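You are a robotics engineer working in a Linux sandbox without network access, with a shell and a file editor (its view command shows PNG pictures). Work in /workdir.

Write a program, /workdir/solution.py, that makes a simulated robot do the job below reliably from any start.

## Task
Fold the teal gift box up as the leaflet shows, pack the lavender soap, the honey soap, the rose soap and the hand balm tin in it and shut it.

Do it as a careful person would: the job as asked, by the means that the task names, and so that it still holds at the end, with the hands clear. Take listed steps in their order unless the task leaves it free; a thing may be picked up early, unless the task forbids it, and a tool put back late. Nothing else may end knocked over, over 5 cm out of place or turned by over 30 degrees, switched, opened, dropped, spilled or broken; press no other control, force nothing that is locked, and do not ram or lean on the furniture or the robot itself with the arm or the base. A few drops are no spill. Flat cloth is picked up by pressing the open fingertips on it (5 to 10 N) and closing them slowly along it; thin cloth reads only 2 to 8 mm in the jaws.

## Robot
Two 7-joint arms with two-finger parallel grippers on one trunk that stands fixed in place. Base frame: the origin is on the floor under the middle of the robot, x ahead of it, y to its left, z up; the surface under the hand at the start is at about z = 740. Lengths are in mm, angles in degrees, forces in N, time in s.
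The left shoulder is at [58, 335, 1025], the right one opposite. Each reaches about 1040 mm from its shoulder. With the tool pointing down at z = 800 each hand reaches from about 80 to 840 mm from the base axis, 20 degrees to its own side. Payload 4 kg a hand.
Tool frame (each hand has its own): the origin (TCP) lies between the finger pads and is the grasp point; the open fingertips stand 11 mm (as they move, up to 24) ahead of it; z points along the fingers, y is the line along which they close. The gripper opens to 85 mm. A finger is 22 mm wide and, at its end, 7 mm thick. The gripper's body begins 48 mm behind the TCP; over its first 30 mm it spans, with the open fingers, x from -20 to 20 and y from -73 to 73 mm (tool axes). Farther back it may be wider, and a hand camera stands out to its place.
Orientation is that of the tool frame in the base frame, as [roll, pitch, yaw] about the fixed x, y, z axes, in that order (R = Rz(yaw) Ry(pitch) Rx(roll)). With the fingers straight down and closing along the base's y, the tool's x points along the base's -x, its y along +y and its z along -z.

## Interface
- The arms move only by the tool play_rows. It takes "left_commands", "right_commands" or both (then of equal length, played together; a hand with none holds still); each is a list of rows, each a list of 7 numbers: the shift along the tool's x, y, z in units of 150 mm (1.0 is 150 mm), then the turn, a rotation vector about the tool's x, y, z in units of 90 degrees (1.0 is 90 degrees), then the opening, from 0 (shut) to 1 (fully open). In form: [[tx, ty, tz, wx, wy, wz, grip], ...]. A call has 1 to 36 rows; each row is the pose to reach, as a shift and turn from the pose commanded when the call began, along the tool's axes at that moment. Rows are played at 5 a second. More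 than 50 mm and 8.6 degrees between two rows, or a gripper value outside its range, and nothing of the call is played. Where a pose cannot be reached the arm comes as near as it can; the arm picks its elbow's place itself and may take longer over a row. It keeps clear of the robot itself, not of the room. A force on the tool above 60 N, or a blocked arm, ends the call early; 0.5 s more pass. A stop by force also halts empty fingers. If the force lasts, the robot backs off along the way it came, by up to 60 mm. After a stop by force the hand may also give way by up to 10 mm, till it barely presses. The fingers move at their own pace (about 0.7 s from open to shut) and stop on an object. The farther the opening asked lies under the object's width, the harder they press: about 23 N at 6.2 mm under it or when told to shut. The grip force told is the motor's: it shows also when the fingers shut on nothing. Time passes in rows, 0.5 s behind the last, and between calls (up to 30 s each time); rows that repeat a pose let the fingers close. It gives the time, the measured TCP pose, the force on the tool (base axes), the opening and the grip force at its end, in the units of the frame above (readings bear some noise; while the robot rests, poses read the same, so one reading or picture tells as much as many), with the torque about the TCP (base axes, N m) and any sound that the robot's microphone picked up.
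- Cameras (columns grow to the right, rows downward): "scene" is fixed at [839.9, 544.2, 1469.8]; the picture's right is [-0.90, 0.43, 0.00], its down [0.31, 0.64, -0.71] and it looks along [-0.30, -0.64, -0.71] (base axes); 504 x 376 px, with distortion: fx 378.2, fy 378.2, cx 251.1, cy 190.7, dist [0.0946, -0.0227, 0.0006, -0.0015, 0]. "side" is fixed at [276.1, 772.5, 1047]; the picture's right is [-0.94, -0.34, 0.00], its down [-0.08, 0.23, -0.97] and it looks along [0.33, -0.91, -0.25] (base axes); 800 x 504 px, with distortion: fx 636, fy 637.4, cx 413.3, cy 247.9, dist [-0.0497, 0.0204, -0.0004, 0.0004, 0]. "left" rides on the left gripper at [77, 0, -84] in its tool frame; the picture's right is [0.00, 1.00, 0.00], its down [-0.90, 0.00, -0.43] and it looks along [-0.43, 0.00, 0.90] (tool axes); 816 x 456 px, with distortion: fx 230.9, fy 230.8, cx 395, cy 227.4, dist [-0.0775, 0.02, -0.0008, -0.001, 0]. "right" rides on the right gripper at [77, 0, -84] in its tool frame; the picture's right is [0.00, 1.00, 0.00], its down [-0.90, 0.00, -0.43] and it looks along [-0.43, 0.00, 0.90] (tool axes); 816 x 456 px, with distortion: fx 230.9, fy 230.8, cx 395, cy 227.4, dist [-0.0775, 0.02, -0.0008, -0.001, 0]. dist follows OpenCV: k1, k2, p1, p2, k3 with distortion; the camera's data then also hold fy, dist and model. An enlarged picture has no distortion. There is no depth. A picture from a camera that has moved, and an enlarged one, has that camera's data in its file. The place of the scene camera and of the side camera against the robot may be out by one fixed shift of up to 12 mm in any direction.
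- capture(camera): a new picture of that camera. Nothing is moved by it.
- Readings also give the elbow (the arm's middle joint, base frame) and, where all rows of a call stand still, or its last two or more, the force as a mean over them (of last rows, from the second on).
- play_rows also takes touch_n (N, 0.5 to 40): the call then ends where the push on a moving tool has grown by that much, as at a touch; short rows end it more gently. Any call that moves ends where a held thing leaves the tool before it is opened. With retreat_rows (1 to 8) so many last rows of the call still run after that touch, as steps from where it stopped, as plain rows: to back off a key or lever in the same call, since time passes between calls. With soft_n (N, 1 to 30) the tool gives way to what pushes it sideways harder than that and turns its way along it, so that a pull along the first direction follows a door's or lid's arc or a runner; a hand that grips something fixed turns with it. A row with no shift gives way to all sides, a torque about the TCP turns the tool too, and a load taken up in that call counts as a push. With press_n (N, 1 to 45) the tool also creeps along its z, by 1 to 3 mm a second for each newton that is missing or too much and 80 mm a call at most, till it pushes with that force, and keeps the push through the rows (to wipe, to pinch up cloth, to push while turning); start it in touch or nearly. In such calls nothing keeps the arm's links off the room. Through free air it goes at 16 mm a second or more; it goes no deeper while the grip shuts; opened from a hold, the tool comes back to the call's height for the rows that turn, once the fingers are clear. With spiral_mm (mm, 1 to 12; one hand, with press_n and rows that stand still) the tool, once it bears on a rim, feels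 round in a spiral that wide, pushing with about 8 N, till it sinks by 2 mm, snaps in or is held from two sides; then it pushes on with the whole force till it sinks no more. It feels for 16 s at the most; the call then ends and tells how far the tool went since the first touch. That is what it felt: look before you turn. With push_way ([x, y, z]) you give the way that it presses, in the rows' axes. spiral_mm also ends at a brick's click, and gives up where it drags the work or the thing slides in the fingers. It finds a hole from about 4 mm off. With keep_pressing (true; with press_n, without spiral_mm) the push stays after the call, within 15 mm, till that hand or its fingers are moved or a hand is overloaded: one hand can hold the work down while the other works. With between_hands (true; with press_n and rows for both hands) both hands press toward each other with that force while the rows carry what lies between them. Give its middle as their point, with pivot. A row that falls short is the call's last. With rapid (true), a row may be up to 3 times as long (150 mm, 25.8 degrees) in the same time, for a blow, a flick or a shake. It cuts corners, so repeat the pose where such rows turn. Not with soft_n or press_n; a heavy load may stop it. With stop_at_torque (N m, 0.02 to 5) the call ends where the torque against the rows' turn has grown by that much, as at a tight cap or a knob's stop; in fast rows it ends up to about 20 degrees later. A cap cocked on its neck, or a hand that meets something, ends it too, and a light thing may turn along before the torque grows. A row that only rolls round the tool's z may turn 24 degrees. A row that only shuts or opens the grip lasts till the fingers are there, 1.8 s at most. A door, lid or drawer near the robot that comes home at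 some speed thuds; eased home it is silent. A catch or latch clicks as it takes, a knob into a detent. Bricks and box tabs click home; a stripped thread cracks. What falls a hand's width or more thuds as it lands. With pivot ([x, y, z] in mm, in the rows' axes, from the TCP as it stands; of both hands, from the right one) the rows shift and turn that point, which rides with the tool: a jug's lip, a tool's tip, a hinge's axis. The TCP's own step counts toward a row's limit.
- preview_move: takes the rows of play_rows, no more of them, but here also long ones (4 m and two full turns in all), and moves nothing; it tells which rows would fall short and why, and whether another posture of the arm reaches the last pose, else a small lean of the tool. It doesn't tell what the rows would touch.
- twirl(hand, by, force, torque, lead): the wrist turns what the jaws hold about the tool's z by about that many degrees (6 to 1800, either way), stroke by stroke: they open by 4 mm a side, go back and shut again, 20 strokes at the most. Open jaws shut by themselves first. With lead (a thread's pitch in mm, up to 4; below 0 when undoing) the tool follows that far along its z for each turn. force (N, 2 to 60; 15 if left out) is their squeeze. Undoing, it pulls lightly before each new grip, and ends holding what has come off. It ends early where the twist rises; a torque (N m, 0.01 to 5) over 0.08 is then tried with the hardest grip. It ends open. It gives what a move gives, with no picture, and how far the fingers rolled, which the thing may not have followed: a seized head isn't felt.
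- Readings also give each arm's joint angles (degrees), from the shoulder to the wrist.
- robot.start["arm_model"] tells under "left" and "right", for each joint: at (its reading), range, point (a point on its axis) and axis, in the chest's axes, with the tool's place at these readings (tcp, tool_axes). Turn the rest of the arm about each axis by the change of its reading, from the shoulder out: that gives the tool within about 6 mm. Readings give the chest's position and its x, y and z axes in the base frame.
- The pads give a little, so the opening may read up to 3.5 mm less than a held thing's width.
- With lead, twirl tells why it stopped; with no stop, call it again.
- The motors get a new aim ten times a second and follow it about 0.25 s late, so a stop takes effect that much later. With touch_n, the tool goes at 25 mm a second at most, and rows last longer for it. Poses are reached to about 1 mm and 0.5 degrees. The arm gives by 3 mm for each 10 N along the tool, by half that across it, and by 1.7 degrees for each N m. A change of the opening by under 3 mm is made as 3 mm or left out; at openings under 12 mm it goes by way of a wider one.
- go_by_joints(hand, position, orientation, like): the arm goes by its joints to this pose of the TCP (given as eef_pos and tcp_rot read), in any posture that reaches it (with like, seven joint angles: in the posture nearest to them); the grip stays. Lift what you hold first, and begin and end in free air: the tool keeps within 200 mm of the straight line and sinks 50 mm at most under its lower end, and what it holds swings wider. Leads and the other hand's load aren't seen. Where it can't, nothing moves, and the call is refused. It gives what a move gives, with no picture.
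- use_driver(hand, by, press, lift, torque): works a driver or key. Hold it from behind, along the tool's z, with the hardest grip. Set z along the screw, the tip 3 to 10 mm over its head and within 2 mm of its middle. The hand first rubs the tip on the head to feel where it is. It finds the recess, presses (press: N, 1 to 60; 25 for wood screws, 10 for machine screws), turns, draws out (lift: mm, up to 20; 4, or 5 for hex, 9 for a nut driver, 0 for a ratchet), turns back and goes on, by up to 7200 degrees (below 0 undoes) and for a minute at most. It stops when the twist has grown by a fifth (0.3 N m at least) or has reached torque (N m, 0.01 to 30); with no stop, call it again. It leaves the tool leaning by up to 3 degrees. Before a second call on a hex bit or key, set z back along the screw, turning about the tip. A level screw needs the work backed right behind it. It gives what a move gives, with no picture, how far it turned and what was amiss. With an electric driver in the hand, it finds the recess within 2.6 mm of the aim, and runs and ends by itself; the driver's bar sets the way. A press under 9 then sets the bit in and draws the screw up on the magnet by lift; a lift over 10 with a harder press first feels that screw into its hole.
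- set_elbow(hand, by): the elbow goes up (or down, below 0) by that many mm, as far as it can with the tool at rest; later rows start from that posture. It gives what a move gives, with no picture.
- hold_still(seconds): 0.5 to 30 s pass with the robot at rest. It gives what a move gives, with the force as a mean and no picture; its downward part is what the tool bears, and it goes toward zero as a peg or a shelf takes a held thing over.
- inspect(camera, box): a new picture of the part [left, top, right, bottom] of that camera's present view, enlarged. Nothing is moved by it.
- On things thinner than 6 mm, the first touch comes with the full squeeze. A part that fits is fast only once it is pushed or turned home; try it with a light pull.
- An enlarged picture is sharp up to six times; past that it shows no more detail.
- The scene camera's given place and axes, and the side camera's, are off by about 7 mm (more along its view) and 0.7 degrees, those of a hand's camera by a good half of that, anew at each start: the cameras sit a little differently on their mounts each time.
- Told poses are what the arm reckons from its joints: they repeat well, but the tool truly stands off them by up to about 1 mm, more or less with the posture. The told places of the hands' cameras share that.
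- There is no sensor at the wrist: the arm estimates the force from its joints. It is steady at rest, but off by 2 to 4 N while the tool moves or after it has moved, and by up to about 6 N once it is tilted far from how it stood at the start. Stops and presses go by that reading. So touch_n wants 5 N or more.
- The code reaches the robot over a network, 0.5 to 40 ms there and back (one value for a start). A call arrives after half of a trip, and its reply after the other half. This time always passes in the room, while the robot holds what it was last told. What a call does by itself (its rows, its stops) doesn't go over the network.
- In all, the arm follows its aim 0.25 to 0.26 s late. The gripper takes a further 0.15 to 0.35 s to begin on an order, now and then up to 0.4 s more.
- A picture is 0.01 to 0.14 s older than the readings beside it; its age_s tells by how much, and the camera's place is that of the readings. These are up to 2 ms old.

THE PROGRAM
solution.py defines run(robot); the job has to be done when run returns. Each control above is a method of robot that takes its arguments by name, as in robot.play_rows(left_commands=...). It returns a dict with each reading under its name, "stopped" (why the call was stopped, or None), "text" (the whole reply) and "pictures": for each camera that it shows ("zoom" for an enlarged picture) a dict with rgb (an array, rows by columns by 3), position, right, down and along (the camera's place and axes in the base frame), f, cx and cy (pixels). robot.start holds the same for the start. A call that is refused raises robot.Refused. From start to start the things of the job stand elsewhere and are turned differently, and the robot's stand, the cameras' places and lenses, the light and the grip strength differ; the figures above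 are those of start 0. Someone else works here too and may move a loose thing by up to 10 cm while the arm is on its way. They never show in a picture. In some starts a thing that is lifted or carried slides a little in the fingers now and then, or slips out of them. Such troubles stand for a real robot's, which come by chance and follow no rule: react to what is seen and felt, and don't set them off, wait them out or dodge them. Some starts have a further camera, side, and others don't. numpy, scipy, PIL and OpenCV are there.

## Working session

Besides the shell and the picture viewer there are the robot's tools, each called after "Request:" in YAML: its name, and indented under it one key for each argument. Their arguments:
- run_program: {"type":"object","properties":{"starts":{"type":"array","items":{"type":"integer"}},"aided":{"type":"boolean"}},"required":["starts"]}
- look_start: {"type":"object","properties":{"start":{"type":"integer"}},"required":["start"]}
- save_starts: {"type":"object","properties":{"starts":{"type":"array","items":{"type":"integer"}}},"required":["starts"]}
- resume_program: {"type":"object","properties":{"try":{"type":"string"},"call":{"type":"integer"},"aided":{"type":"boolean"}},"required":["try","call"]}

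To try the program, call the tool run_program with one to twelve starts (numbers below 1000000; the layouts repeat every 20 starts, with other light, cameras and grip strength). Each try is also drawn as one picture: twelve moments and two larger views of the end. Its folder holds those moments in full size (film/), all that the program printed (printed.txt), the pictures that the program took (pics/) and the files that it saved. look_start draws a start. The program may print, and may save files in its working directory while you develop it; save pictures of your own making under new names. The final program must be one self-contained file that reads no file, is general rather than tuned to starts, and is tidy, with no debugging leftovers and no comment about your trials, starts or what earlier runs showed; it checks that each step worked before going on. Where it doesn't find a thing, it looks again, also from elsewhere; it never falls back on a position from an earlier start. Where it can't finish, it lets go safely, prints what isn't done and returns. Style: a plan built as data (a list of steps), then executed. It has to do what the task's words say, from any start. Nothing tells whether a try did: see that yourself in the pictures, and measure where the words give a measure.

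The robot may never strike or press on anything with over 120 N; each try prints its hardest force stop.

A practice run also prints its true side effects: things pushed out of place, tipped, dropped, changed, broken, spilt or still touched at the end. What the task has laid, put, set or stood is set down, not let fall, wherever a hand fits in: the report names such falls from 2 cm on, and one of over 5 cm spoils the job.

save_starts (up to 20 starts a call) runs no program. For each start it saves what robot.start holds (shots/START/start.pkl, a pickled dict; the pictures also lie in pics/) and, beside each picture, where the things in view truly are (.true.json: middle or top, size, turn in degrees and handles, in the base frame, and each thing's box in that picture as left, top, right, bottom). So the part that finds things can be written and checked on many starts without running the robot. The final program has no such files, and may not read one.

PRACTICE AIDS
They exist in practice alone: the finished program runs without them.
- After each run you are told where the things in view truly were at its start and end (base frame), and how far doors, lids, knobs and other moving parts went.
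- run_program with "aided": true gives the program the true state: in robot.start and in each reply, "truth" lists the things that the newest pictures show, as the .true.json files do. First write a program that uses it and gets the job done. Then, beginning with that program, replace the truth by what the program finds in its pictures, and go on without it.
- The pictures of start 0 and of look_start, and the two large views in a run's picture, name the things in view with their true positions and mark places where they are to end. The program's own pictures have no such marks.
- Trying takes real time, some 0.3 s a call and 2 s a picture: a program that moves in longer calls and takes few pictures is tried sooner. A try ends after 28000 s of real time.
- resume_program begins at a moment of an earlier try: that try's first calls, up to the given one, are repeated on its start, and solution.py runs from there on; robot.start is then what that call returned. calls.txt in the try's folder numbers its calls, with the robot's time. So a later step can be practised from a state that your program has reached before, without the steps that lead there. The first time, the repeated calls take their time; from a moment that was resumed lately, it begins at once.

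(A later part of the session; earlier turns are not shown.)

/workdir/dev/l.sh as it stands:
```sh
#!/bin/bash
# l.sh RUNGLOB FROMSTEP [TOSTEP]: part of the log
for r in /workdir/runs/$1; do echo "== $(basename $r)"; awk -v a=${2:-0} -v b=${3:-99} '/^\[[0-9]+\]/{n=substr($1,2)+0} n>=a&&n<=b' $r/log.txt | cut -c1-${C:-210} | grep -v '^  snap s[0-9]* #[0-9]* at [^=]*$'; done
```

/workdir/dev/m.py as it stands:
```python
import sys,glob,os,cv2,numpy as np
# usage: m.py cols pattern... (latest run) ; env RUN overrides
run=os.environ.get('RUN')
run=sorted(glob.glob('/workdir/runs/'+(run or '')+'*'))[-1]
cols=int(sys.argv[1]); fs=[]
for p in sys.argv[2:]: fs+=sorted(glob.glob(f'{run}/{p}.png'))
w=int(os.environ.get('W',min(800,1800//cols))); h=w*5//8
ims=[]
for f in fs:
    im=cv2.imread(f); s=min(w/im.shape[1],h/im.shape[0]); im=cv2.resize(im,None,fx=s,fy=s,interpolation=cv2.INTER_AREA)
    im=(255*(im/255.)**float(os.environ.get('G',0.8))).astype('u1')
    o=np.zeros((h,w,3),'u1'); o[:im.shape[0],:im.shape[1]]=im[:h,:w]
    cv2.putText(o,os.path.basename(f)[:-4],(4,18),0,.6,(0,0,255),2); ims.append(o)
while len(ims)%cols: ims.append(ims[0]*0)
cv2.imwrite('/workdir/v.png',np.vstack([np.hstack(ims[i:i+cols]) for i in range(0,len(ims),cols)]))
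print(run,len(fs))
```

```bash
cd /workdir; C=190 dev/l.sh '060_start8' 16 16 | grep -v "^   #.*stops so"; C=190 dev/l.sh '060_start8' 26 27| sed 's/stops so far[^|]*//' | grep -v "w[0-9]* *$" ; C=190 dev/l.sh '060_start6' 27 27 | sed 's/stops so far[^|]*//' | grep -v "w[0-9]* *$" | head -12;  C=190 dev/l.sh '060_start9' 24 24; cat runs/060_*/log.txt | grep -o "look([0-9/,]*)" | tr -d 'look()' | cut -d/ -f1 | sort -n | head -20 | tr '\n' ' '; ls runs/060_start8/state27* runs/060_start8/state16* runs/060_start6/state27*
```

```text
== 060_start8
[16] lift the near wing #170 t=335 wall=510
  look(344/347) #177 at [528.0 -39.0] 1.3 err [-0.2 -1.2] 0.3 nbe=79/84
  look(287/290) #182 at [528.0 -39.0] 1.3 err [-0.4 -0.6] 0.3
   #190 t=372 L[-102.0 183.1 4.8] F[-1 0 -1] w59 stopped in row 5 (left hand): the held thing left the tool; the commanded pose is now the measured one
  look(328/342) #195 at [530.0 -39.0] 0.5 err [-0.3 -0.5] -0.5 fw=88/89 ns=93/90
Could not lift the near wing: the near wing slipped off the finger.
   ^ step 16 call #195
  snap fail #196 at [530.0 -39.0] 0.5 err [-0.3 -0.5] -0.5
  look(337/340) #205 at [526.0 -42.0] 0.4 err [-0.8 -0.5] 0.4 fw=90/89 ns=90/90
  look(286/290) #211 at [526.0 -42.0] 0.3 err [-0.6 -0.3] 0.3
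  look(309/317) #224 at [527.0 -42.0] 0.4 err [-0.4 -0.1] 0.4
Could not lift the near wing: the near wing slipped off the finger.
   ^ step 16 call #224
  snap fail #225 at [527.0 -42.0] 0.4 err [-0.4 -0.1] 0.4
  look(342/345) #234 at [524.0 -46.0] 0.1 err [-0.9 -0.9] 0.1 fbe=81/82
  look(285/289) #239 at [524.0 -46.0] 0.1 err [-0.7 -0.7] 0.1
  look(318/325) #251 at [526.0 -46.0] -0.3 err [-0.4 -0.8] -0.3 ns=95/90 nwg=11/12
== 060_start8
[26] pack the hand balm tin #394 t=727 wall=1060
  spot hand [519.0, -357.0] 0 s=0.94 err [0.0, -1.0] 15 z749 tilt0
  look(323/325) #405 at [525.0 -45.0] 0.1 err [-1.4 0.4] 0.1 bw=35/43 lid=11/1 fla=44/51 ns=92/89 fs=88/89 fwg=89/89
  spot hand [569.0, -68.0] 0 s=0.91 err [-0.0, -0.0] 30 z752 tilt0
[27] shut the lid #412 t=751 wall=1088
  look(338/357) #416 at [525.0 -45.0] -0.1 err [-1.3 0.1] -0.1 wt=99/89 ns=91/89 fwg=86/89
  look(293/314) #421 at [525.0 -45.0] -0.1 err [-1.4 0.2] -0.1 iw=90/90 fwg=84/89
   #422 t=769 L[-0.8 283.1 33.8] F[1 -1 1] w85 |stopped in row 14 (left hand): the force on the tool passed its limit at 60 N (the readings are from after
   ^ step 27 call #422
  snap fail #423 at [525.0 -45.0] -0.1 err [-1.4 0.2] -0.1
  look(342/358) #431 at [525.0 -45.0] -0.0 err [-1.3 0.4] -0.0 nfe=84/90 nbe=77/86
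  look(299/317) #436 at [525.0 -45.0] 0.0 err [-1.0 -0.1] 0.0 bw=34/43
   #437 t=789 L[-1.3 282.2 34.1] F[2 -2 3] w85 |stopped in row 14 (left hand): the force on the tool passed its limit at 89 N (the readings are from after
   ^ step 27 call #437
  snap fail #438 at [525.0 -45.0] 0.0 err [-1.0 -1.1] 0.0
  look(324/356) #446 at [525.0 -45.0] 0.0 err [-1.2 -0.8] 0.0 fwg=82/89
  look(291/313) #451 at [525.0 -45.0] 0.0 err [-1.0 -0.8] 0.0 wt=101/89
   #463 t=843 
   #466 t=852 
  look(424/450) #468 at [526.0 -51.0] -0.4 err [0.2 -0.1] -0.4 bw=90/87 lid=90/94 fla=87/86 fs=91/89 nbe=90/89 fbe=90/89 fwg=82/88
== 060_start6
[27] shut the lid #377 t=689 wall=994
  look(249/271) #381 at [447.0 -28.0] 358.9 err [0.1 0.1] -0.1 fw=89/89 wt=96/90 iw=92/89 lid=7/1 ns=91/90 fs=89/90 nfe=83/90 nwg=90/90
  look(228/238) #386 at [448.0 -28.0] 359.0 err [0.6 0.1] 0.0 nfe=82/90 fwg=84/90
   #387 t=707 L[-0.3 281.3 35.0] F[0 1 2] w85 |stopped in row 14 (left hand): the force on the tool passed its limit at 60 N (the readings are from after 
   ^ step 27 call #387
  snap fail #388 at [448.0 -28.0] 359.0 err [0.6 0.1] 0.0
  look(257/273) #396 at [447.0 -28.0] 358.9 err [0.2 0.3] -0.1 fla=47/51 ns=92/90 nfe=84/90 nbe=77/87 fwg=86/90
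  look(228/242) #401 at [448.0 -28.0] 359.1 err [0.8 -0.5] 0.1 iw=91/89 ns=91/90 fwg=84/90
   #413 t=763 
   #416 t=772 
  look(435/462) #418 at [448.0 -35.0] 358.7 err [0.9 -0.8] -0.3 bw=87/87 lid=94/94 fla=87/86 fs=92/90 nfe=80/90 nbe=90/89 fbe=90/89
== 060_start9
[24] pack the honey soap #295 t=571 wall=821
  spot hone [640.0, 412.0] 90 s=0.86 err [0.0, 0.0] 0 z750 tilt0
   #305 t=587 L[137.5 402.7 38.8] F[-2 1 1] w54 stopped in row 11 (left hand): the held thing left the tool; the commanded pose is now the measured one
Could not pack the honey soap: a move was cut short: stopped in row 11 (left hand): the held thing left the tool; the commanded pose is now the measured one.
   ^ step 24 call #305
  snap fail #306 at [520.0 -43.0] 360.0 err [0.3 0.4] -0.0
  spot hone [659.0, 370.0] 162 s=0.86 err [0.0, 0.0] -1 z750 tilt0
  spot hone [658.0, 370.0] 162 s=0.84 err [-1.0, -0.0] -1 z750 tilt0
  look(178/185) #323 at [520.0 -43.0] 359.9 err [0.2 0.5] -0.1 bw=44/43 nfe=82/90
  spot hone [563.0, -16.0] 360 s=0.65 err [-1.0, -2.0] -0 z753 tilt0
112 121 135 154 155 158 159 162 166 167 168 169 178 178 181 192 193 205 216 217 runs/060_start6/state27_377.txt
runs/060_start8/state16_170.txt
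runs/060_start8/state27_412.txt
```

```bash
cd /workdir; RUN=060_start8 python dev/m.py 2 'z*_fail'
```

```text
/workdir/runs/060_start8 4
```

View /workdir/v.png

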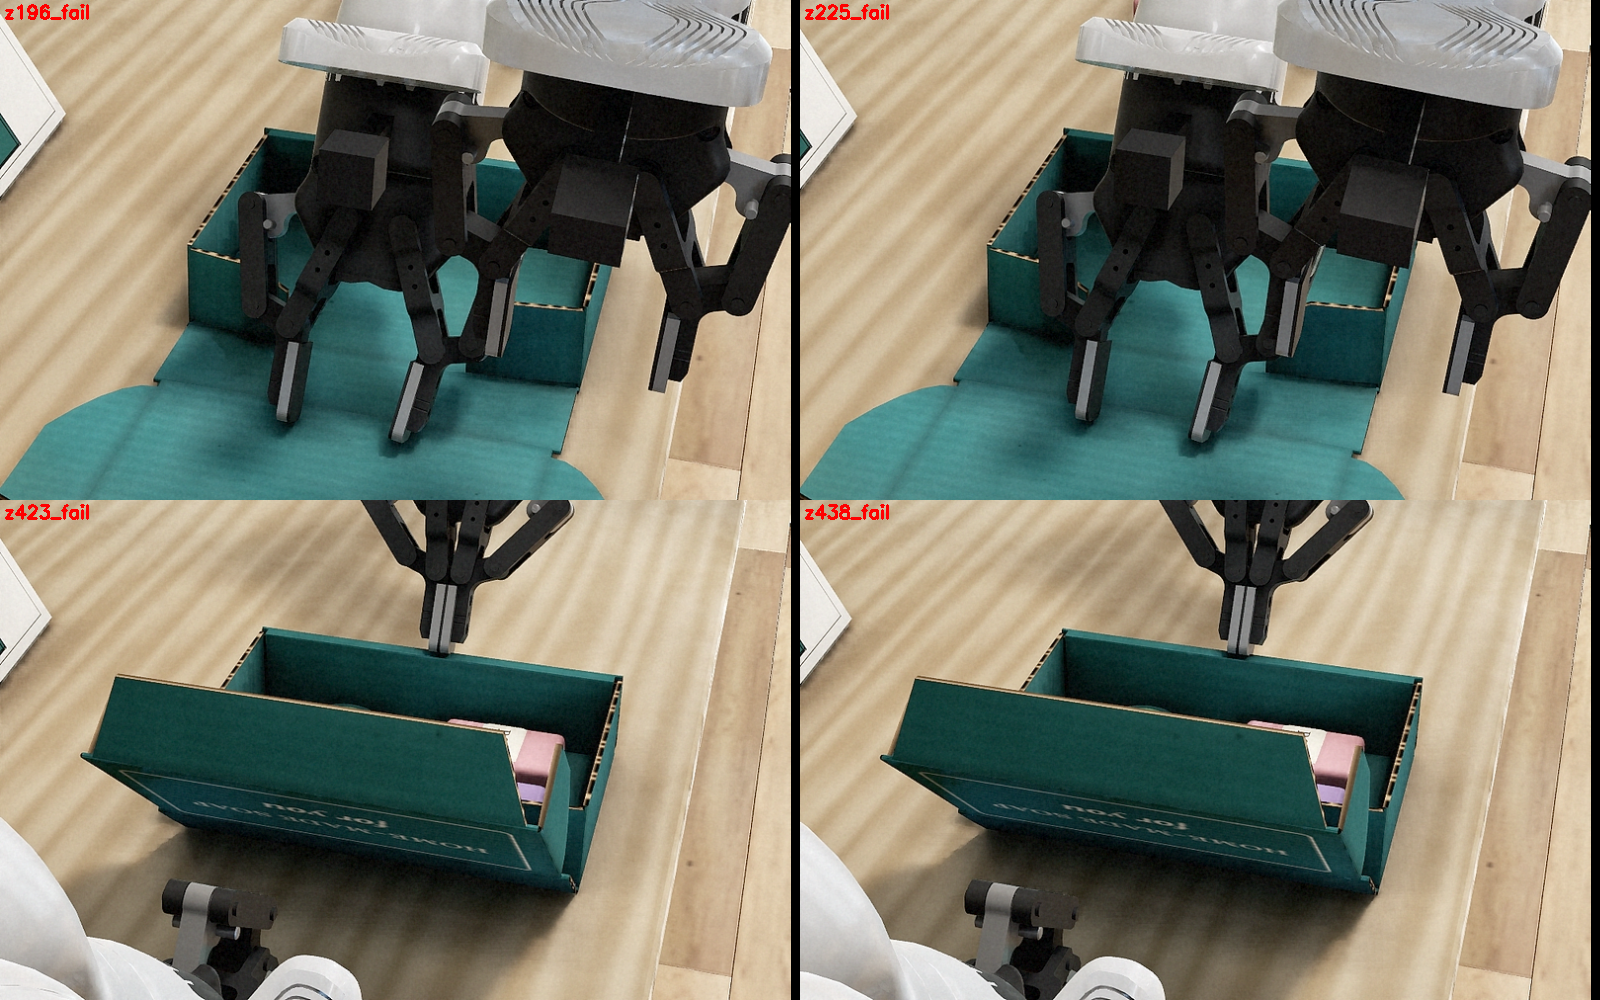

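```bash
cd /workdir && wc -l src/*.py && cat src/h_fold.py
```

```text
   66 src/a_base.py
   91 src/b_box.py
  222 src/c_see.py
   72 src/d_items.py
  158 src/e_arms.py
  121 src/f_bench.py
  205 src/g_items.py
  325 src/h_fold.py
   66 src/i_plan.py
 1326 total
# ---------------------------------------------------------------- folding

Hold = namedtuple("Hold", "role tip camera opening lean newtons")
ON_FLOOR_FROM_BACK = Hold("back", (0, 35, CARD), TO_FRONT, 50, (0, 30), 35)
ON_FLOOR_FROM_FRONT = Hold("front", (0, 0, CARD), TO_ROBOT, 0, (0, -15), 22)
ON_LID = Hold("front", (0, 135, CARD), TO_BACK, 50, (0, -30), 35)
ON_FRONT_WALL = Hold("front", (0, -67.7, 51), TO_FRONT, 0, (0, -28), 20)
STIFFNESS = 1.7


def front_angles(wall, top, inner):
    return {"front wall": wall, "wall top": top, "inner wall": inner}


def bent(name, angle):
    """The angles of the creases when a panel stands at this angle to the table; the inner wall hangs on two."""
    return front_angles(0, angle / 2, angle / 2) if name == "inner wall" else {name: angle}


def sprung(name, angle):
    """The same while it is lifted by its edge. If the front wall may rise a little, the wall top gives first."""
    wall, inner = np.interp(angle, [0, 33, 37, 50], [0, 11, 7, 0]), np.interp(angle, [0, 33, 37], [0, 11, 15])
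    return front_angles(wall, angle - wall - inner, inner) if name == "inner wall" else {name: angle}


def length_of(name):
    panel = PANELS[name]
    return 45.5 if name == "inner wall" else ((panel.outline - panel.hinge[:2]) @ panel.outward[:2]).max()


def free_edge(name, along, angles):
    return outer_face(name, angles, length_of(name), along)[0]


class Folder(Packer):
    """Folds the box. Card springs back, so each crease is bent well past the angle that it is to keep."""

    def __init__(self, robot):
        super().__init__(robot)
        self.held = None

    def let_go(self):
        """Takes the holding hand off the box."""
        if self.held:
            hand, self.held = self.hand(self.held.role), None
            aim = self.arms.aim[hand]
            self.arms.move(hand, aim.shifted(UP * 25).opened(aim.opening + 10 * bool(aim.opening)), mm=8)
            self.arms.sync(hand)
            self.arms.move(hand, self.arms.aim[hand].raised(100))

    def back_off(self):
        """Frees both hands, wherever a step has left them."""
        if self.arms.carrying:
            self.put_back()
        for hand in HANDS:
            if not (self.held and hand == self.hand(self.held.role)):
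                self.arms.sync(hand)
                self.arms.grip(hand, min(self.arms.width(hand) + 12, 85))
                aim = self.arms.aim[hand]
                self.arms.move(hand, aim.shifted(-np.clip(TABLE + 110 - aim.tip[2], 0, 80) * aim.R[:, 2]), mm=12)
        self.let_go()

    def hold(self, hold):
        """Presses the box on the table with one hand and keeps it so; with None, leaves it alone."""
        if hold == self.held:
            return
        self.let_go()
        if hold is None:
            return
        hand = self.hand(hold.role)
        self.step_aside(HANDS[hand == "left"])

        def above(height):
            return self.pose(hold.tip + UP * height, hold.camera, hold.opening, hold.lean)

        self.travel(hand, above(100 - hold.tip[2]))
        self.look()
        self.arms.go(hand, above(100 - hold.tip[2]), above(16), mm=25)
        if not self.arms.touch(hand, -UP * 26):
            raise Trouble("there is nothing under the holding hand")
        self.held = hold
        self.arms.press(hand, -UP, hold.newtons, [self.arms.aim[hand]] * 6, keep_pressing=True)
        self.look()

    def brace(self, push):
        """Lets the holding hand lean against a push that the box is about to get."""
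        hand = self.hand(self.held.role)
        spare = self.arms.force(hand) * [1, 1, 0] - push
        self.arms.press(hand, -UP, self.held.newtons, [self.arms.aim[hand].shifted(spare / STIFFNESS)] * 4, keep_pressing=True)

    def lifted(self, name):
        """The angle between a panel and the table."""
        return sum(self.box.angles[own] for own in (front_angles(0, 0, 0) if name == "inner wall" else [name]))

    def lift(self, role, name, along, camera, newtons, last):
        """Lifts a lying panel by the friction of one finger's pad on its edge, so that fingers can get behind it."""
        hand, outward, first = self.hand(role), PANELS[name].outward, max(self.lifted(name), 0)
        inward = self.box.way(*-outward)
        if first >= 10:
            return

        def pad(angle, push, height):
            edge = free_edge(name, along, sprung(name, angle)) - push * outward
            edge[2] += height - free_edge(name, along, sprung(name, first))[2]
            return self.pose(edge - 30 * (outward * cos(4) - UP * sin(4)), camera, 60, 4 * outward[:2])

        self.brace(8 * inward)
        self.travel(hand, pad(first, -2.5, 7))
        self.unsure = tuple(bent(name, 0))
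        for gap in (2.5, 6):
            self.arms.go(hand, pad(first, -gap, 7), mm=8)
            self.arms.touch(hand, -UP * 13, 5, 1)
            low = np.clip(self.arms.aim[hand].tip[2] - pad(first, 0, 0).tip[2], -1.5, 2.5) - 1.7
            idle = self.arms.force(hand)
            self.arms.move(hand, pad(first, -gap, low), pad(first, 12, low), mm=2.5)
            felt = (idle - self.arms.force(hand)) @ inward
            if felt > 6.5:
                break
            self.arms.move(hand, pad(first, 0, 7), mm=8)
        push = 12 + np.clip((newtons - felt) / STIFFNESS, -5, 7)
        self.arms.move(hand, pad(first, push, low), mm=2)
        self.arms.move(hand, *[pad(angle, np.interp(angle, [0, 20, 50], [push, push, 8]), low)
                               for angle in span(first + 1.5, last, 3)])
        self.arms.wait(1)
        self.arms.move(hand, pad(last, -12, low), pad(last, -12, low).raised(100), mm=15)
        self.box = self.box.folded(bent(name, 15))
        self.look()
        if self.lifted(name) < 7:
            raise Trouble("the %s slipped off the finger" % name)

    def get_behind(self, hand, name, along):
        """Puts the shut fingers behind a lifted panel and raises it to 55 degrees."""
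        outward, first = PANELS[name].outward, self.lifted(name)

        def behind(angle, gap):
            edge = free_edge(name, along, bent(name, angle))
            return self.pose(edge + (11 + gap) * outward - UP * 11, outward[:2]).raised(1)

        self.travel(hand, behind(first, 10))
        self.unsure = tuple(bent(name, 0))
        self.arms.move(hand, *[behind(angle, -3) for angle in span(first, max(first, 55), 4)], mm=5)

    def fold_up(self, role, name, along, over, dwell, wanted):
        """Stands a lifted panel up and bends it over to the angle `over`."""
        hand, panel, length = self.hand(role), PANELS[name], length_of(name)
        hinge = panel.hinge * [1, 1, 0] + along * abs(panel.outward[[1, 0, 2]])
        height = length * sin(55)

        def at(out, z):
            return self.pose(hinge + (out + 11) * panel.outward + UP * z, panel.outward[:2])

        self.get_behind(hand, name, along)
        if over < 120:
            sweep = [at(CARD / 2 + height / np.tan(np.radians(over)), height)]
        else:
            low = CARD - 0.2 + length * sin(over)
            sweep = [at(-0.6 * length, low), at(length * cos(over) - 7, low)]
        self.arms.move(hand, at(CARD / 2, height), *sweep, mm=4)
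        self.arms.wait(dwell)
        self.arms.move(hand, self.arms.aim[hand].shifted(UP * 12), at(-5, length + 12), at(25, length + 45), mm=10)
        self.check({name: wanted})

    def turn_in(self, role, name, over, wanted):
        """Swings an ear of a standing side in across the end of the floor."""
        hand, panel = self.hand(role), PANELS[name]
        across = np.sign(panel.hinge[0])
        front = role == "front"

        def push(angle, gap=0.0):
            point, normal = outer_face(name, {panel.parent: 90, name: angle}, 42 if front else 37)
            return self.against((vec(*point[:2], 9), normal), (across, 0) if front else TO_ROBOT,
                                front * np.interp(angle, [0, 70], [0, 14]) * normal[:2], gap)

        first = min(self.box.angles[name] - 15, 60) if self.box.angles[name] > 40 else -28
        self.travel(hand, push(first, 8))
        self.unsure = (name,)
        self.arms.move(hand, *[push(angle) for angle in span(first, over, 9)], mm=12)
        self.arms.wait(3)
        self.arms.move(hand, *[push(angle) for angle in span(over - 12, 62, 14)], push(62).raised(95), mm=15)
        self.check({name: wanted})

    def raise_front(self):
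        """Rolls the front wall up against the ears, with the wall top and the inner wall bent after it."""
        hand = self.hand("front")

        def fingers(edge):
            return self.pose(edge + vec(0, -11, 0), TO_FRONT)

        def on_inner(wall, bend, out):
            return outer_face("inner wall", front_angles(wall, bend, bend), out)[0]

        self.get_behind(hand, "inner wall", 0)
        self.arms.move(hand, *[fingers(on_inner(wall, 45, 31)) for wall in span(0, 90, 6)], mm=7)
        self.arms.wait(3)
        back = [fingers(on_inner(wall, bend, 31)) for wall, bend in zip(span(85, 45, 8), span(42, 18, 4.8))]
        self.arms.move(hand, *back, fingers(vec(0, -150, 110)), mm=12)
        self.box = self.box.folded(front_angles(50, 35, 4))
        self.check({"front wall": (30, 50, 92)})

    def tuck_front(self):
        """Folds the inner wall down over the ears and pinches it against them, so that its tabs find their slots."""
        hand = self.hand("front")
        wall, top, inner = (self.box.angles[name] for name in front_angles(0, 0, 0))

        def push(wall, top, gap=0.0):
            return self.against(outer_face("inner wall", front_angles(wall, top, inner), 28), TO_ROBOT,
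                                gap=gap, opening=60, finger=TO_BACK)

        def pinch(inside, height, opening):
            return self.pose((0, inside - opening / 2, height), TO_ROBOT, opening)

        def bend(angle):
            (_, inside, height), _ = outer_face("inner wall", front_angles(90, 90, angle),
                                                np.interp(angle, [0, 45, 70], [26, 28, 38]))
            return pinch(inside, height, inside + 68 + np.interp(angle, [0, 10, 30], [26, 22, 0]))

        self.travel(hand, push(wall - 8, top - 7, 10).shifted(UP * 40), 110)
        self.unsure = tuple(front_angles(0, 0, 0))
        self.arms.move(hand, push(wall - 8, top - 7, 10), *[push(angle, top) for angle in span(wall, 90, 5)],
                       *[push(90, angle) for angle in span(top, 90 - inner, 7.5)], mm=8)
        self.arms.move(hand, *[bend(angle) for angle in span(5, 70, 5) for _ in (0, 1)], mm=8)
        for low in (12, 9, 15):
            self.arms.move(hand, pinch(-42, low, 26), pinch(-42, low, 26), pinch(-46, low, 22), mm=3)
            self.arms.move(hand, *[pinch(-57 - 7 * t, low + 7 * t, 0) for t in np.linspace(0, 1, 12)])
            if self.arms.grip(hand, 0) < 12:
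                self.arms.move(hand, self.arms.aim[hand].shifted(-UP * 10), mm=3)
                break
        self.arms.grip(hand, 30)
        self.arms.move(hand, self.arms.aim[hand].raised(70), mm=15)
        self.arms.go(hand, self.pose((0, -150, 110), TO_ROBOT))
        self.box = self.box.folded({**front_angles(90, 90, 90), "near side": 89, "far side": 89,
                                    "near front ear": 90, "far front ear": 90})
        self.check({"front wall": (82, 90, 98)})

    def lock_front(self):
        """Presses on the wall top until the inner wall's tabs have clicked into the floor."""
        hand = self.hand("front")
        for newtons in (26, 35, 44):
            self.travel(hand, self.pose((0, -61, 66), TO_ROBOT), 66)
            self.arms.touch(hand, -UP * 20)
            self.arms.press(hand, -UP, newtons, [self.arms.aim[hand]] * 8)
            self.arms.move(hand, self.arms.aim[hand].shifted(UP * 30), mm=10)
            self.arms.sync(hand)
            if self.arms.clicks:
                return
        raise Trouble("the tabs did not click")

    def raise_back(self):
        """Lifts the lid by a wing until the fingers fit under it, then pushes the back wall upright."""
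        hand = self.hand("back")

        def on_wing(wall, opening, away=0.0):
            lid = np.interp(wall, [0, 15], [0, 9])
            point, normal = outer_face("lid", {"back wall": wall, "lid": lid}, 76, 96)
            pose = self.pose(point - 16.4 * normal, TO_FRONT, opening, (0, 28 - wall - lid))
            return pose.shifted(-away * pose.R[:, 2])

        def under_lid(wall):
            return self.against(outer_face("lid", {"back wall": wall}, 102), TO_FRONT,
                                (0, np.interp(wall, [40, 90], [50, 30])))

        self.unsure = ("back wall",)
        if self.box.angles["back wall"] < 12:
            self.travel(hand, on_wing(0, 56, 70))
            self.arms.go(hand, on_wing(0, 56), mm=20)
            self.arms.grip(hand, 0)
            self.arms.move(hand, *[on_wing(wall, 0) for wall in span(2.5, 42.5, 2.5)], mm=10)
            self.arms.wait(2)
            self.arms.move(hand, *[on_wing(wall, 0) for wall in span(38, 20, 3)], mm=12)
            self.arms.grip(hand, 56)
            self.arms.move(hand, on_wing(20, 56, 55), mm=25)
        behind = under_lid(9).shifted(self.box.way(0, 60, 0))
        self.arms.go(hand, behind.raised(150), behind, under_lid(9), mm=30)
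        self.arms.move(hand, *[under_lid(wall) for wall in span(12, 99, 3)], mm=10)
        self.arms.wait(3)
        self.arms.move(hand, *[under_lid(wall) for wall in span(93, 36, 6)], mm=20)
        self.arms.move(hand, self.arms.aim[hand].shifted(self.box.way(0, 70, 0)))
        self.box = self.box.folded({"lid": 5})
        self.check({"back wall": (28, 44, 95)})

    def shut(self):
        """Brings the lid over with one hand while the other steers its flap in behind the inner wall."""
        hand, helper = self.hand("back"), self.hand("front")
        heel = vec(0, 67.5, 32)

        def on_lid(wall, lid, gap=0.0):
            face = outer_face("lid", {"back wall": wall, "lid": lid}, np.interp(wall + lid, [60, 100], [102, 74]))
            if lid <= 55:
                return self.against(face, TO_ROBOT, (0, 45), gap, 85, TO_FRONT)
            lean = np.degrees(np.arcsin((face[0] - heel) @ face[1] / 85)) + 90 - lid
            return self.pose(heel + 42.5 * vec(0, -cos(lean), sin(lean)), TO_ROBOT, 85, (0, lean))

        def on_flap(lid, flap, gap=0.0):
            out = np.interp(lid, [64, 78], [32, 13])
            point, normal = outer_face("flap", {"back wall": 90, "lid": lid, "flap": flap}, out)
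            return self.pose(point + gap * normal - 11 * vec(0, cos(28), sin(28)), TO_FRONT, 0, (0, -28))

        def draw_back(*shifts):
            self.arms.move(helper, *[self.arms.aim[helper].shifted(self.box.way(*by)) for by in shifts], mm=8)
            self.arms.sync(helper)

        first, bend = self.box.angles["back wall"] - 8, np.clip(self.box.angles["lid"], 6, 46)
        self.travel(hand, on_lid(first, bend - 6, 15).shifted(self.box.way(0, 40, 0)), 130)
        self.unsure = ("back wall", "lid", "flap")
        self.arms.move(hand, *[on_lid(wall, bend) for wall in span(first, 88, 5)],
                       *[on_lid(90, lid) for lid in span(bend + 4, 50, 4)], mm=12)
        self.held = None
        draw_back((0, -14, 10), (0, -50, 20))
        self.arms.move(hand, *[on_lid(90, lid) for lid in span(52, 60, 2)], mm=12)
        self.arms.go(helper, on_flap(60, 45, 10).shifted(self.box.way(0, -30, 0)), on_flap(60, 45, 10), mm=25)
        self.arms.move(helper, *[on_flap(60, flap) for flap in span(50, 114, 6)], mm=8)
        lids = span(61, 78, 1)
        self.arms.together({hand: [on_lid(90, lid) for lid in lids],
                            helper: [on_flap(lid, np.interp(lid, [72, 78], [114, 106])) for lid in lids]})
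        draw_back((0, -15, 4), (0, -100, 30))
        self.arms.move(hand, *[on_lid(90, lid) for lid in span(80, 91, 1)], mm=12)
        self.arms.wait(6)
        self.arms.move(hand, self.arms.aim[hand].shifted(self.box.way(0, 6, 10)), mm=2)
        self.arms.move(hand, self.arms.aim[hand].shifted(self.box.way(0, 70, 100)), mm=12)
        self.arms.wait(4)
        self.box = self.box.folded({"back wall": 89, "flap": 87, "near back ear": 90, "far back ear": 90})
        self.check({"lid": (84, 91, 100)})

    def clear_hands(self):
        self.arms.together({hand: [self.arms.aim[hand].raised(220)] for hand in HANDS})
```

```bash
cd /workdir && cat src/a_base.py src/b_box.py src/i_plan.py
```

```text
"""Folds the teal gift box, packs the three soaps and the tin in it and shuts it.

Box frame: the origin is on the table under the middle of the box's floor, X runs across the box
away from the robot, Y toward the lid, Z up. The "back" hand is the one on the lid's side.
Lengths are in mm, angles in degrees, forces in N.
"""
import re
from collections import namedtuple

import cv2
import numpy as np
from scipy.spatial.transform import Rotation

HANDS = ("left", "right")
SIDE = {"left": 1, "right": -1}
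UP = np.array([0.0, 0.0, 1.0])
DOWN = np.diag([-1.0, 1.0, -1.0])
TABLE = 740.0


class Trouble(Exception):
    """Something did not go as it should."""


# ---------------------------------------------------------------- geometry

def vec(*values):
    return np.array(values, float)


def unit(v):
    return np.asarray(v, float) / np.linalg.norm(v)


def sin(degrees):
    return np.sin(np.radians(degrees))


def cos(degrees):
    return np.cos(np.radians(degrees))


def turn(axis, degrees):
    x, y, z = unit(axis)
    cross = np.array([[0, -z, y], [z, 0, -x], [-y, x, 0]])
    return np.eye(3) + sin(degrees) * cross + (1 - cos(degrees)) * cross @ cross


def heading(v):
    return np.degrees(np.arctan2(v[1], v[0]))


def level(degrees):
    """The horizontal unit vector with this heading."""
    return vec(cos(degrees), sin(degrees), 0)


def wrap(degrees, period=360.0):
    return (degrees + period / 2) % period - period / 2


def span(first, last, step):
    """Values from first to last, both included, at most `step` apart."""
    return np.linspace(first, last, int(np.ceil(abs(last - first) / step)) + 1)


# ---------------------------------------------------------------- the box

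CARD = 2.8
Panel = namedtuple("Panel", "parent hinge outward outline")


def cut_blank():
    """The panels as they lie flat, each after the one that it hangs on."""
    def whole(half):
        return half + [(-x, y) for x, y in reversed(half)]

    panels = {
        "floor": (None, (0, 0), (0, 1), whole([(101.5, -66.5), (101.5, 66.5)])),
        "front wall": ("floor", (0, -66.5), (0, -1), whole([(102, -66.5), (102, -114.5)])),
        "wall top": ("front wall", (0, -114.5), (0, -1), whole([(98, -114.5), (98, -121.5)])),
        "inner wall": ("wall top", (0, -121.5), (0, -1), whole(
            [(98, -121.5), (96.5, -167), (73, -167), (72, -170), (40, -170), (39, -167)])),
        "back wall": ("floor", (0, 66.5), (0, 1), whole([(102, 66.5), (102, 114.5)])),
        "lid": ("back wall", (0, 114.5), (0, 1), whole([(97, 114.5), (97, 237.5)])),
        "flap": ("lid", (0, 237.5), (0, 1), whole([(92, 237.5), (81, 278)])),
    }
    paired = {
        "side": ("floor", (101.5, 0), (1, 0), [(101.5, -63), (149.5, -63), (149.5, 63), (101.5, 63)]),
        "front ear": ("side", (126, -63), (0, -1),
                      [(105, -63), (147.5, -63), (147.5, -102.5), (137.5, -123), (105, -123)]),
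        "back ear": ("side", (126, 63), (0, 1), [(105, 63), (147.5, 63), (147.5, 99), (137.5, 119.3), (105, 119.3)]),
        "wing": ("lid", (97, 176), (1, 0),
                 [(97, 120), (107, 124), (117, 132.3), (127, 146), (137, 166.5), (137, 216), (97, 232)]),
    }
    for name, (parent, hinge, outward, outline) in paired.items():
        for word, sign in (("near ", -1), ("far ", 1)):
            flip = vec(sign, 1)
            panels[word + name] = (word + parent if parent in paired else parent,
                                   hinge * flip, outward * flip, outline * flip)
    return {name: Panel(parent, vec(*hinge, CARD / 2), vec(*outward, 0), np.array(outline, float))
            for name, (parent, hinge, outward, outline) in panels.items()}


PANELS = cut_blank()


def folds_of(angles):
    """For each panel, the turn and shift from its flat place to its folded one, in the box frame."""
    folds = {None: (np.eye(3), np.zeros(3))}
    for name, panel in PANELS.items():
        R, t = folds[panel.parent]
        own = turn((panel.outward[1], -panel.outward[0], 0), angles.get(name, 0.0))
        folds[name] = R @ own, t + R @ (panel.hinge - own @ panel.hinge)
    return folds


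def outer_face(name, angles, out, along=0.0):
    """A point on a panel's outer face, `out` from its hinge, and that face's normal, in the box frame."""
    panel, (R, t) = PANELS[name], folds_of(angles)[name]
    flat = panel.hinge + out * panel.outward + along * abs(panel.outward[[1, 0, 2]]) - UP * CARD / 2
    return R @ flat + t, -R[:, 2]


class Box:
    """Where the box is and how far each of its panels is folded."""

    def __init__(self, centre, yaw, mirror=1, angles=None):
        self.centre, self.yaw, self.mirror = np.array(centre, float), float(yaw), mirror
        self.angles = dict.fromkeys(PANELS, 0.0) if angles is None else angles
        self.axes = turn(UP, yaw) * [mirror, 1, 1]

    def moved(self, by=0.0, turned=0.0):
        return Box(self.centre + by, self.yaw + turned, self.mirror, self.angles)

    def folded(self, angles):
        return Box(self.centre, self.yaw, self.mirror, {**self.angles, **angles})

    def at(self, point):
        return self.centre + np.asarray(point, float) @ self.axes.T

    def way(self, *direction):
        return self.axes @ vec(*direction)

    def local(self, point):
        return (point - self.centre) @ self.axes

    def folds(self):
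        return folds_of(self.angles)

    def outline(self):
        """The corners of all panels in the base frame."""
        folds = self.folds()
        return self.at(np.vstack([np.insert(panel.outline, 2, CARD / 2, axis=1) @ folds[name][0].T + folds[name][1]
                                  for name, panel in PANELS.items()]))


# ---------------------------------------------------------------- the plan

Step = namedtuple("Step", "what hold action arguments", defaults=[()])
SIDE_UP, EAR_IN, WING_UP, FLAP_UP = (72, 83, 97), (62, 80, 100), (78, 89, 102), (40, 52, 72)
TRIES = 4

PLAN = [
    Step("find the things", None, Folder.survey),
    Step("make room for the box", None, Folder.make_room),
    Step("lay the blank square", None, Folder.square_up),
    Step("keep the room free", None, Folder.keep_room),
    Step("lift the near side", ON_FLOOR_FROM_BACK, Folder.lift, ("front", "near side", -25, TO_FRONT, 20, 35)),
    Step("lift the far side", ON_FLOOR_FROM_BACK, Folder.lift, ("front", "far side", -25, TO_FRONT, 20, 35)),
    Step("fold the far side up", ON_FLOOR_FROM_BACK, Folder.fold_up, ("front", "far side", -25, 153, 3, SIDE_UP)),
    Step("fold the near side up", ON_FLOOR_FROM_BACK, Folder.fold_up, ("front", "near side", -25, 153, 3, SIDE_UP)),
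    Step("turn the near front ear in", ON_FLOOR_FROM_BACK, Folder.turn_in, ("front", "near front ear", 145, EAR_IN)),
    Step("turn the far front ear in", ON_FLOOR_FROM_BACK, Folder.turn_in, ("front", "far front ear", 145, EAR_IN)),
    Step("lift the inner wall", ON_FLOOR_FROM_BACK, Folder.lift, ("front", "inner wall", 0, AWAY, 9, 62)),
    Step("fold the front wall up", ON_FLOOR_FROM_BACK, Folder.raise_front),
    Step("fold the inner wall down", ON_FLOOR_FROM_BACK, Folder.tuck_front),
    Step("press its tabs home", ON_FLOOR_FROM_BACK, Folder.lock_front),
    Step("turn the far back ear in", ON_FRONT_WALL, Folder.turn_in, ("back", "far back ear", 150, EAR_IN)),
    Step("turn the near back ear in", ON_FRONT_WALL, Folder.turn_in, ("back", "near back ear", 150, EAR_IN)),
    Step("lift the near wing", ON_LID, Folder.lift, ("back", "near wing", 6, TO_BACK, 20, 45)),
    Step("lift the far wing", ON_LID, Folder.lift, ("back", "far wing", 6, TO_BACK, 20, 45)),
    Step("fold the far wing up", ON_LID, Folder.fold_up, ("back", "far wing", 19, 155, 5, WING_UP)),
    Step("fold the near wing up", ON_LID, Folder.fold_up, ("back", "near wing", 19, 155, 5, WING_UP)),
    Step("lift the flap", ON_LID, Folder.lift, ("back", "flap", 55, AWAY, 20, 45)),
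    Step("fold the flap up", ON_LID, Folder.fold_up, ("back", "flap", 45, 100, 1, FLAP_UP)),
    Step("fold the back wall up", ON_FLOOR_FROM_FRONT, Folder.raise_back),
    Step("pack the lavender soap", None, Folder.pack, ("lavender soap", -1)),
    Step("pack the honey soap", None, Folder.pack, ("honey soap", 1)),
    Step("pack the rose soap", None, Folder.pack, ("rose soap", -1)),
    Step("pack the hand balm tin", None, Folder.pack, ("hand balm tin", 1)),
    Step("shut the lid", ON_FRONT_WALL, Folder.shut),
    Step("take the hands away", None, Folder.clear_hands),
]


def attempt(folder, what, *actions):
    """Runs the actions; tells whether they all worked."""
    try:
        for action in actions:
            action()
    except (Trouble, folder.robot.Refused) as trouble:
        print("Could not %s: %s." % (what, trouble))
        return False
    return True


def carry_out(folder, step):
    for _ in range(TRIES):
        if attempt(folder, step.what, lambda: folder.hold(step.hold), lambda: step.action(folder, *step.arguments)):
            return True
        attempt(folder, "back off", folder.back_off)
    return False


def run(robot):
    folder = Folder(robot)
    for number, step in enumerate(PLAN):
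        if not carry_out(folder, step):
            attempt(folder, "take the hands away", folder.clear_hands)
            print("Not done: %s." % "; ".join(rest.what for rest in PLAN[number:-1]))
            return
    print("Done: the box is folded, packed and shut.")
```

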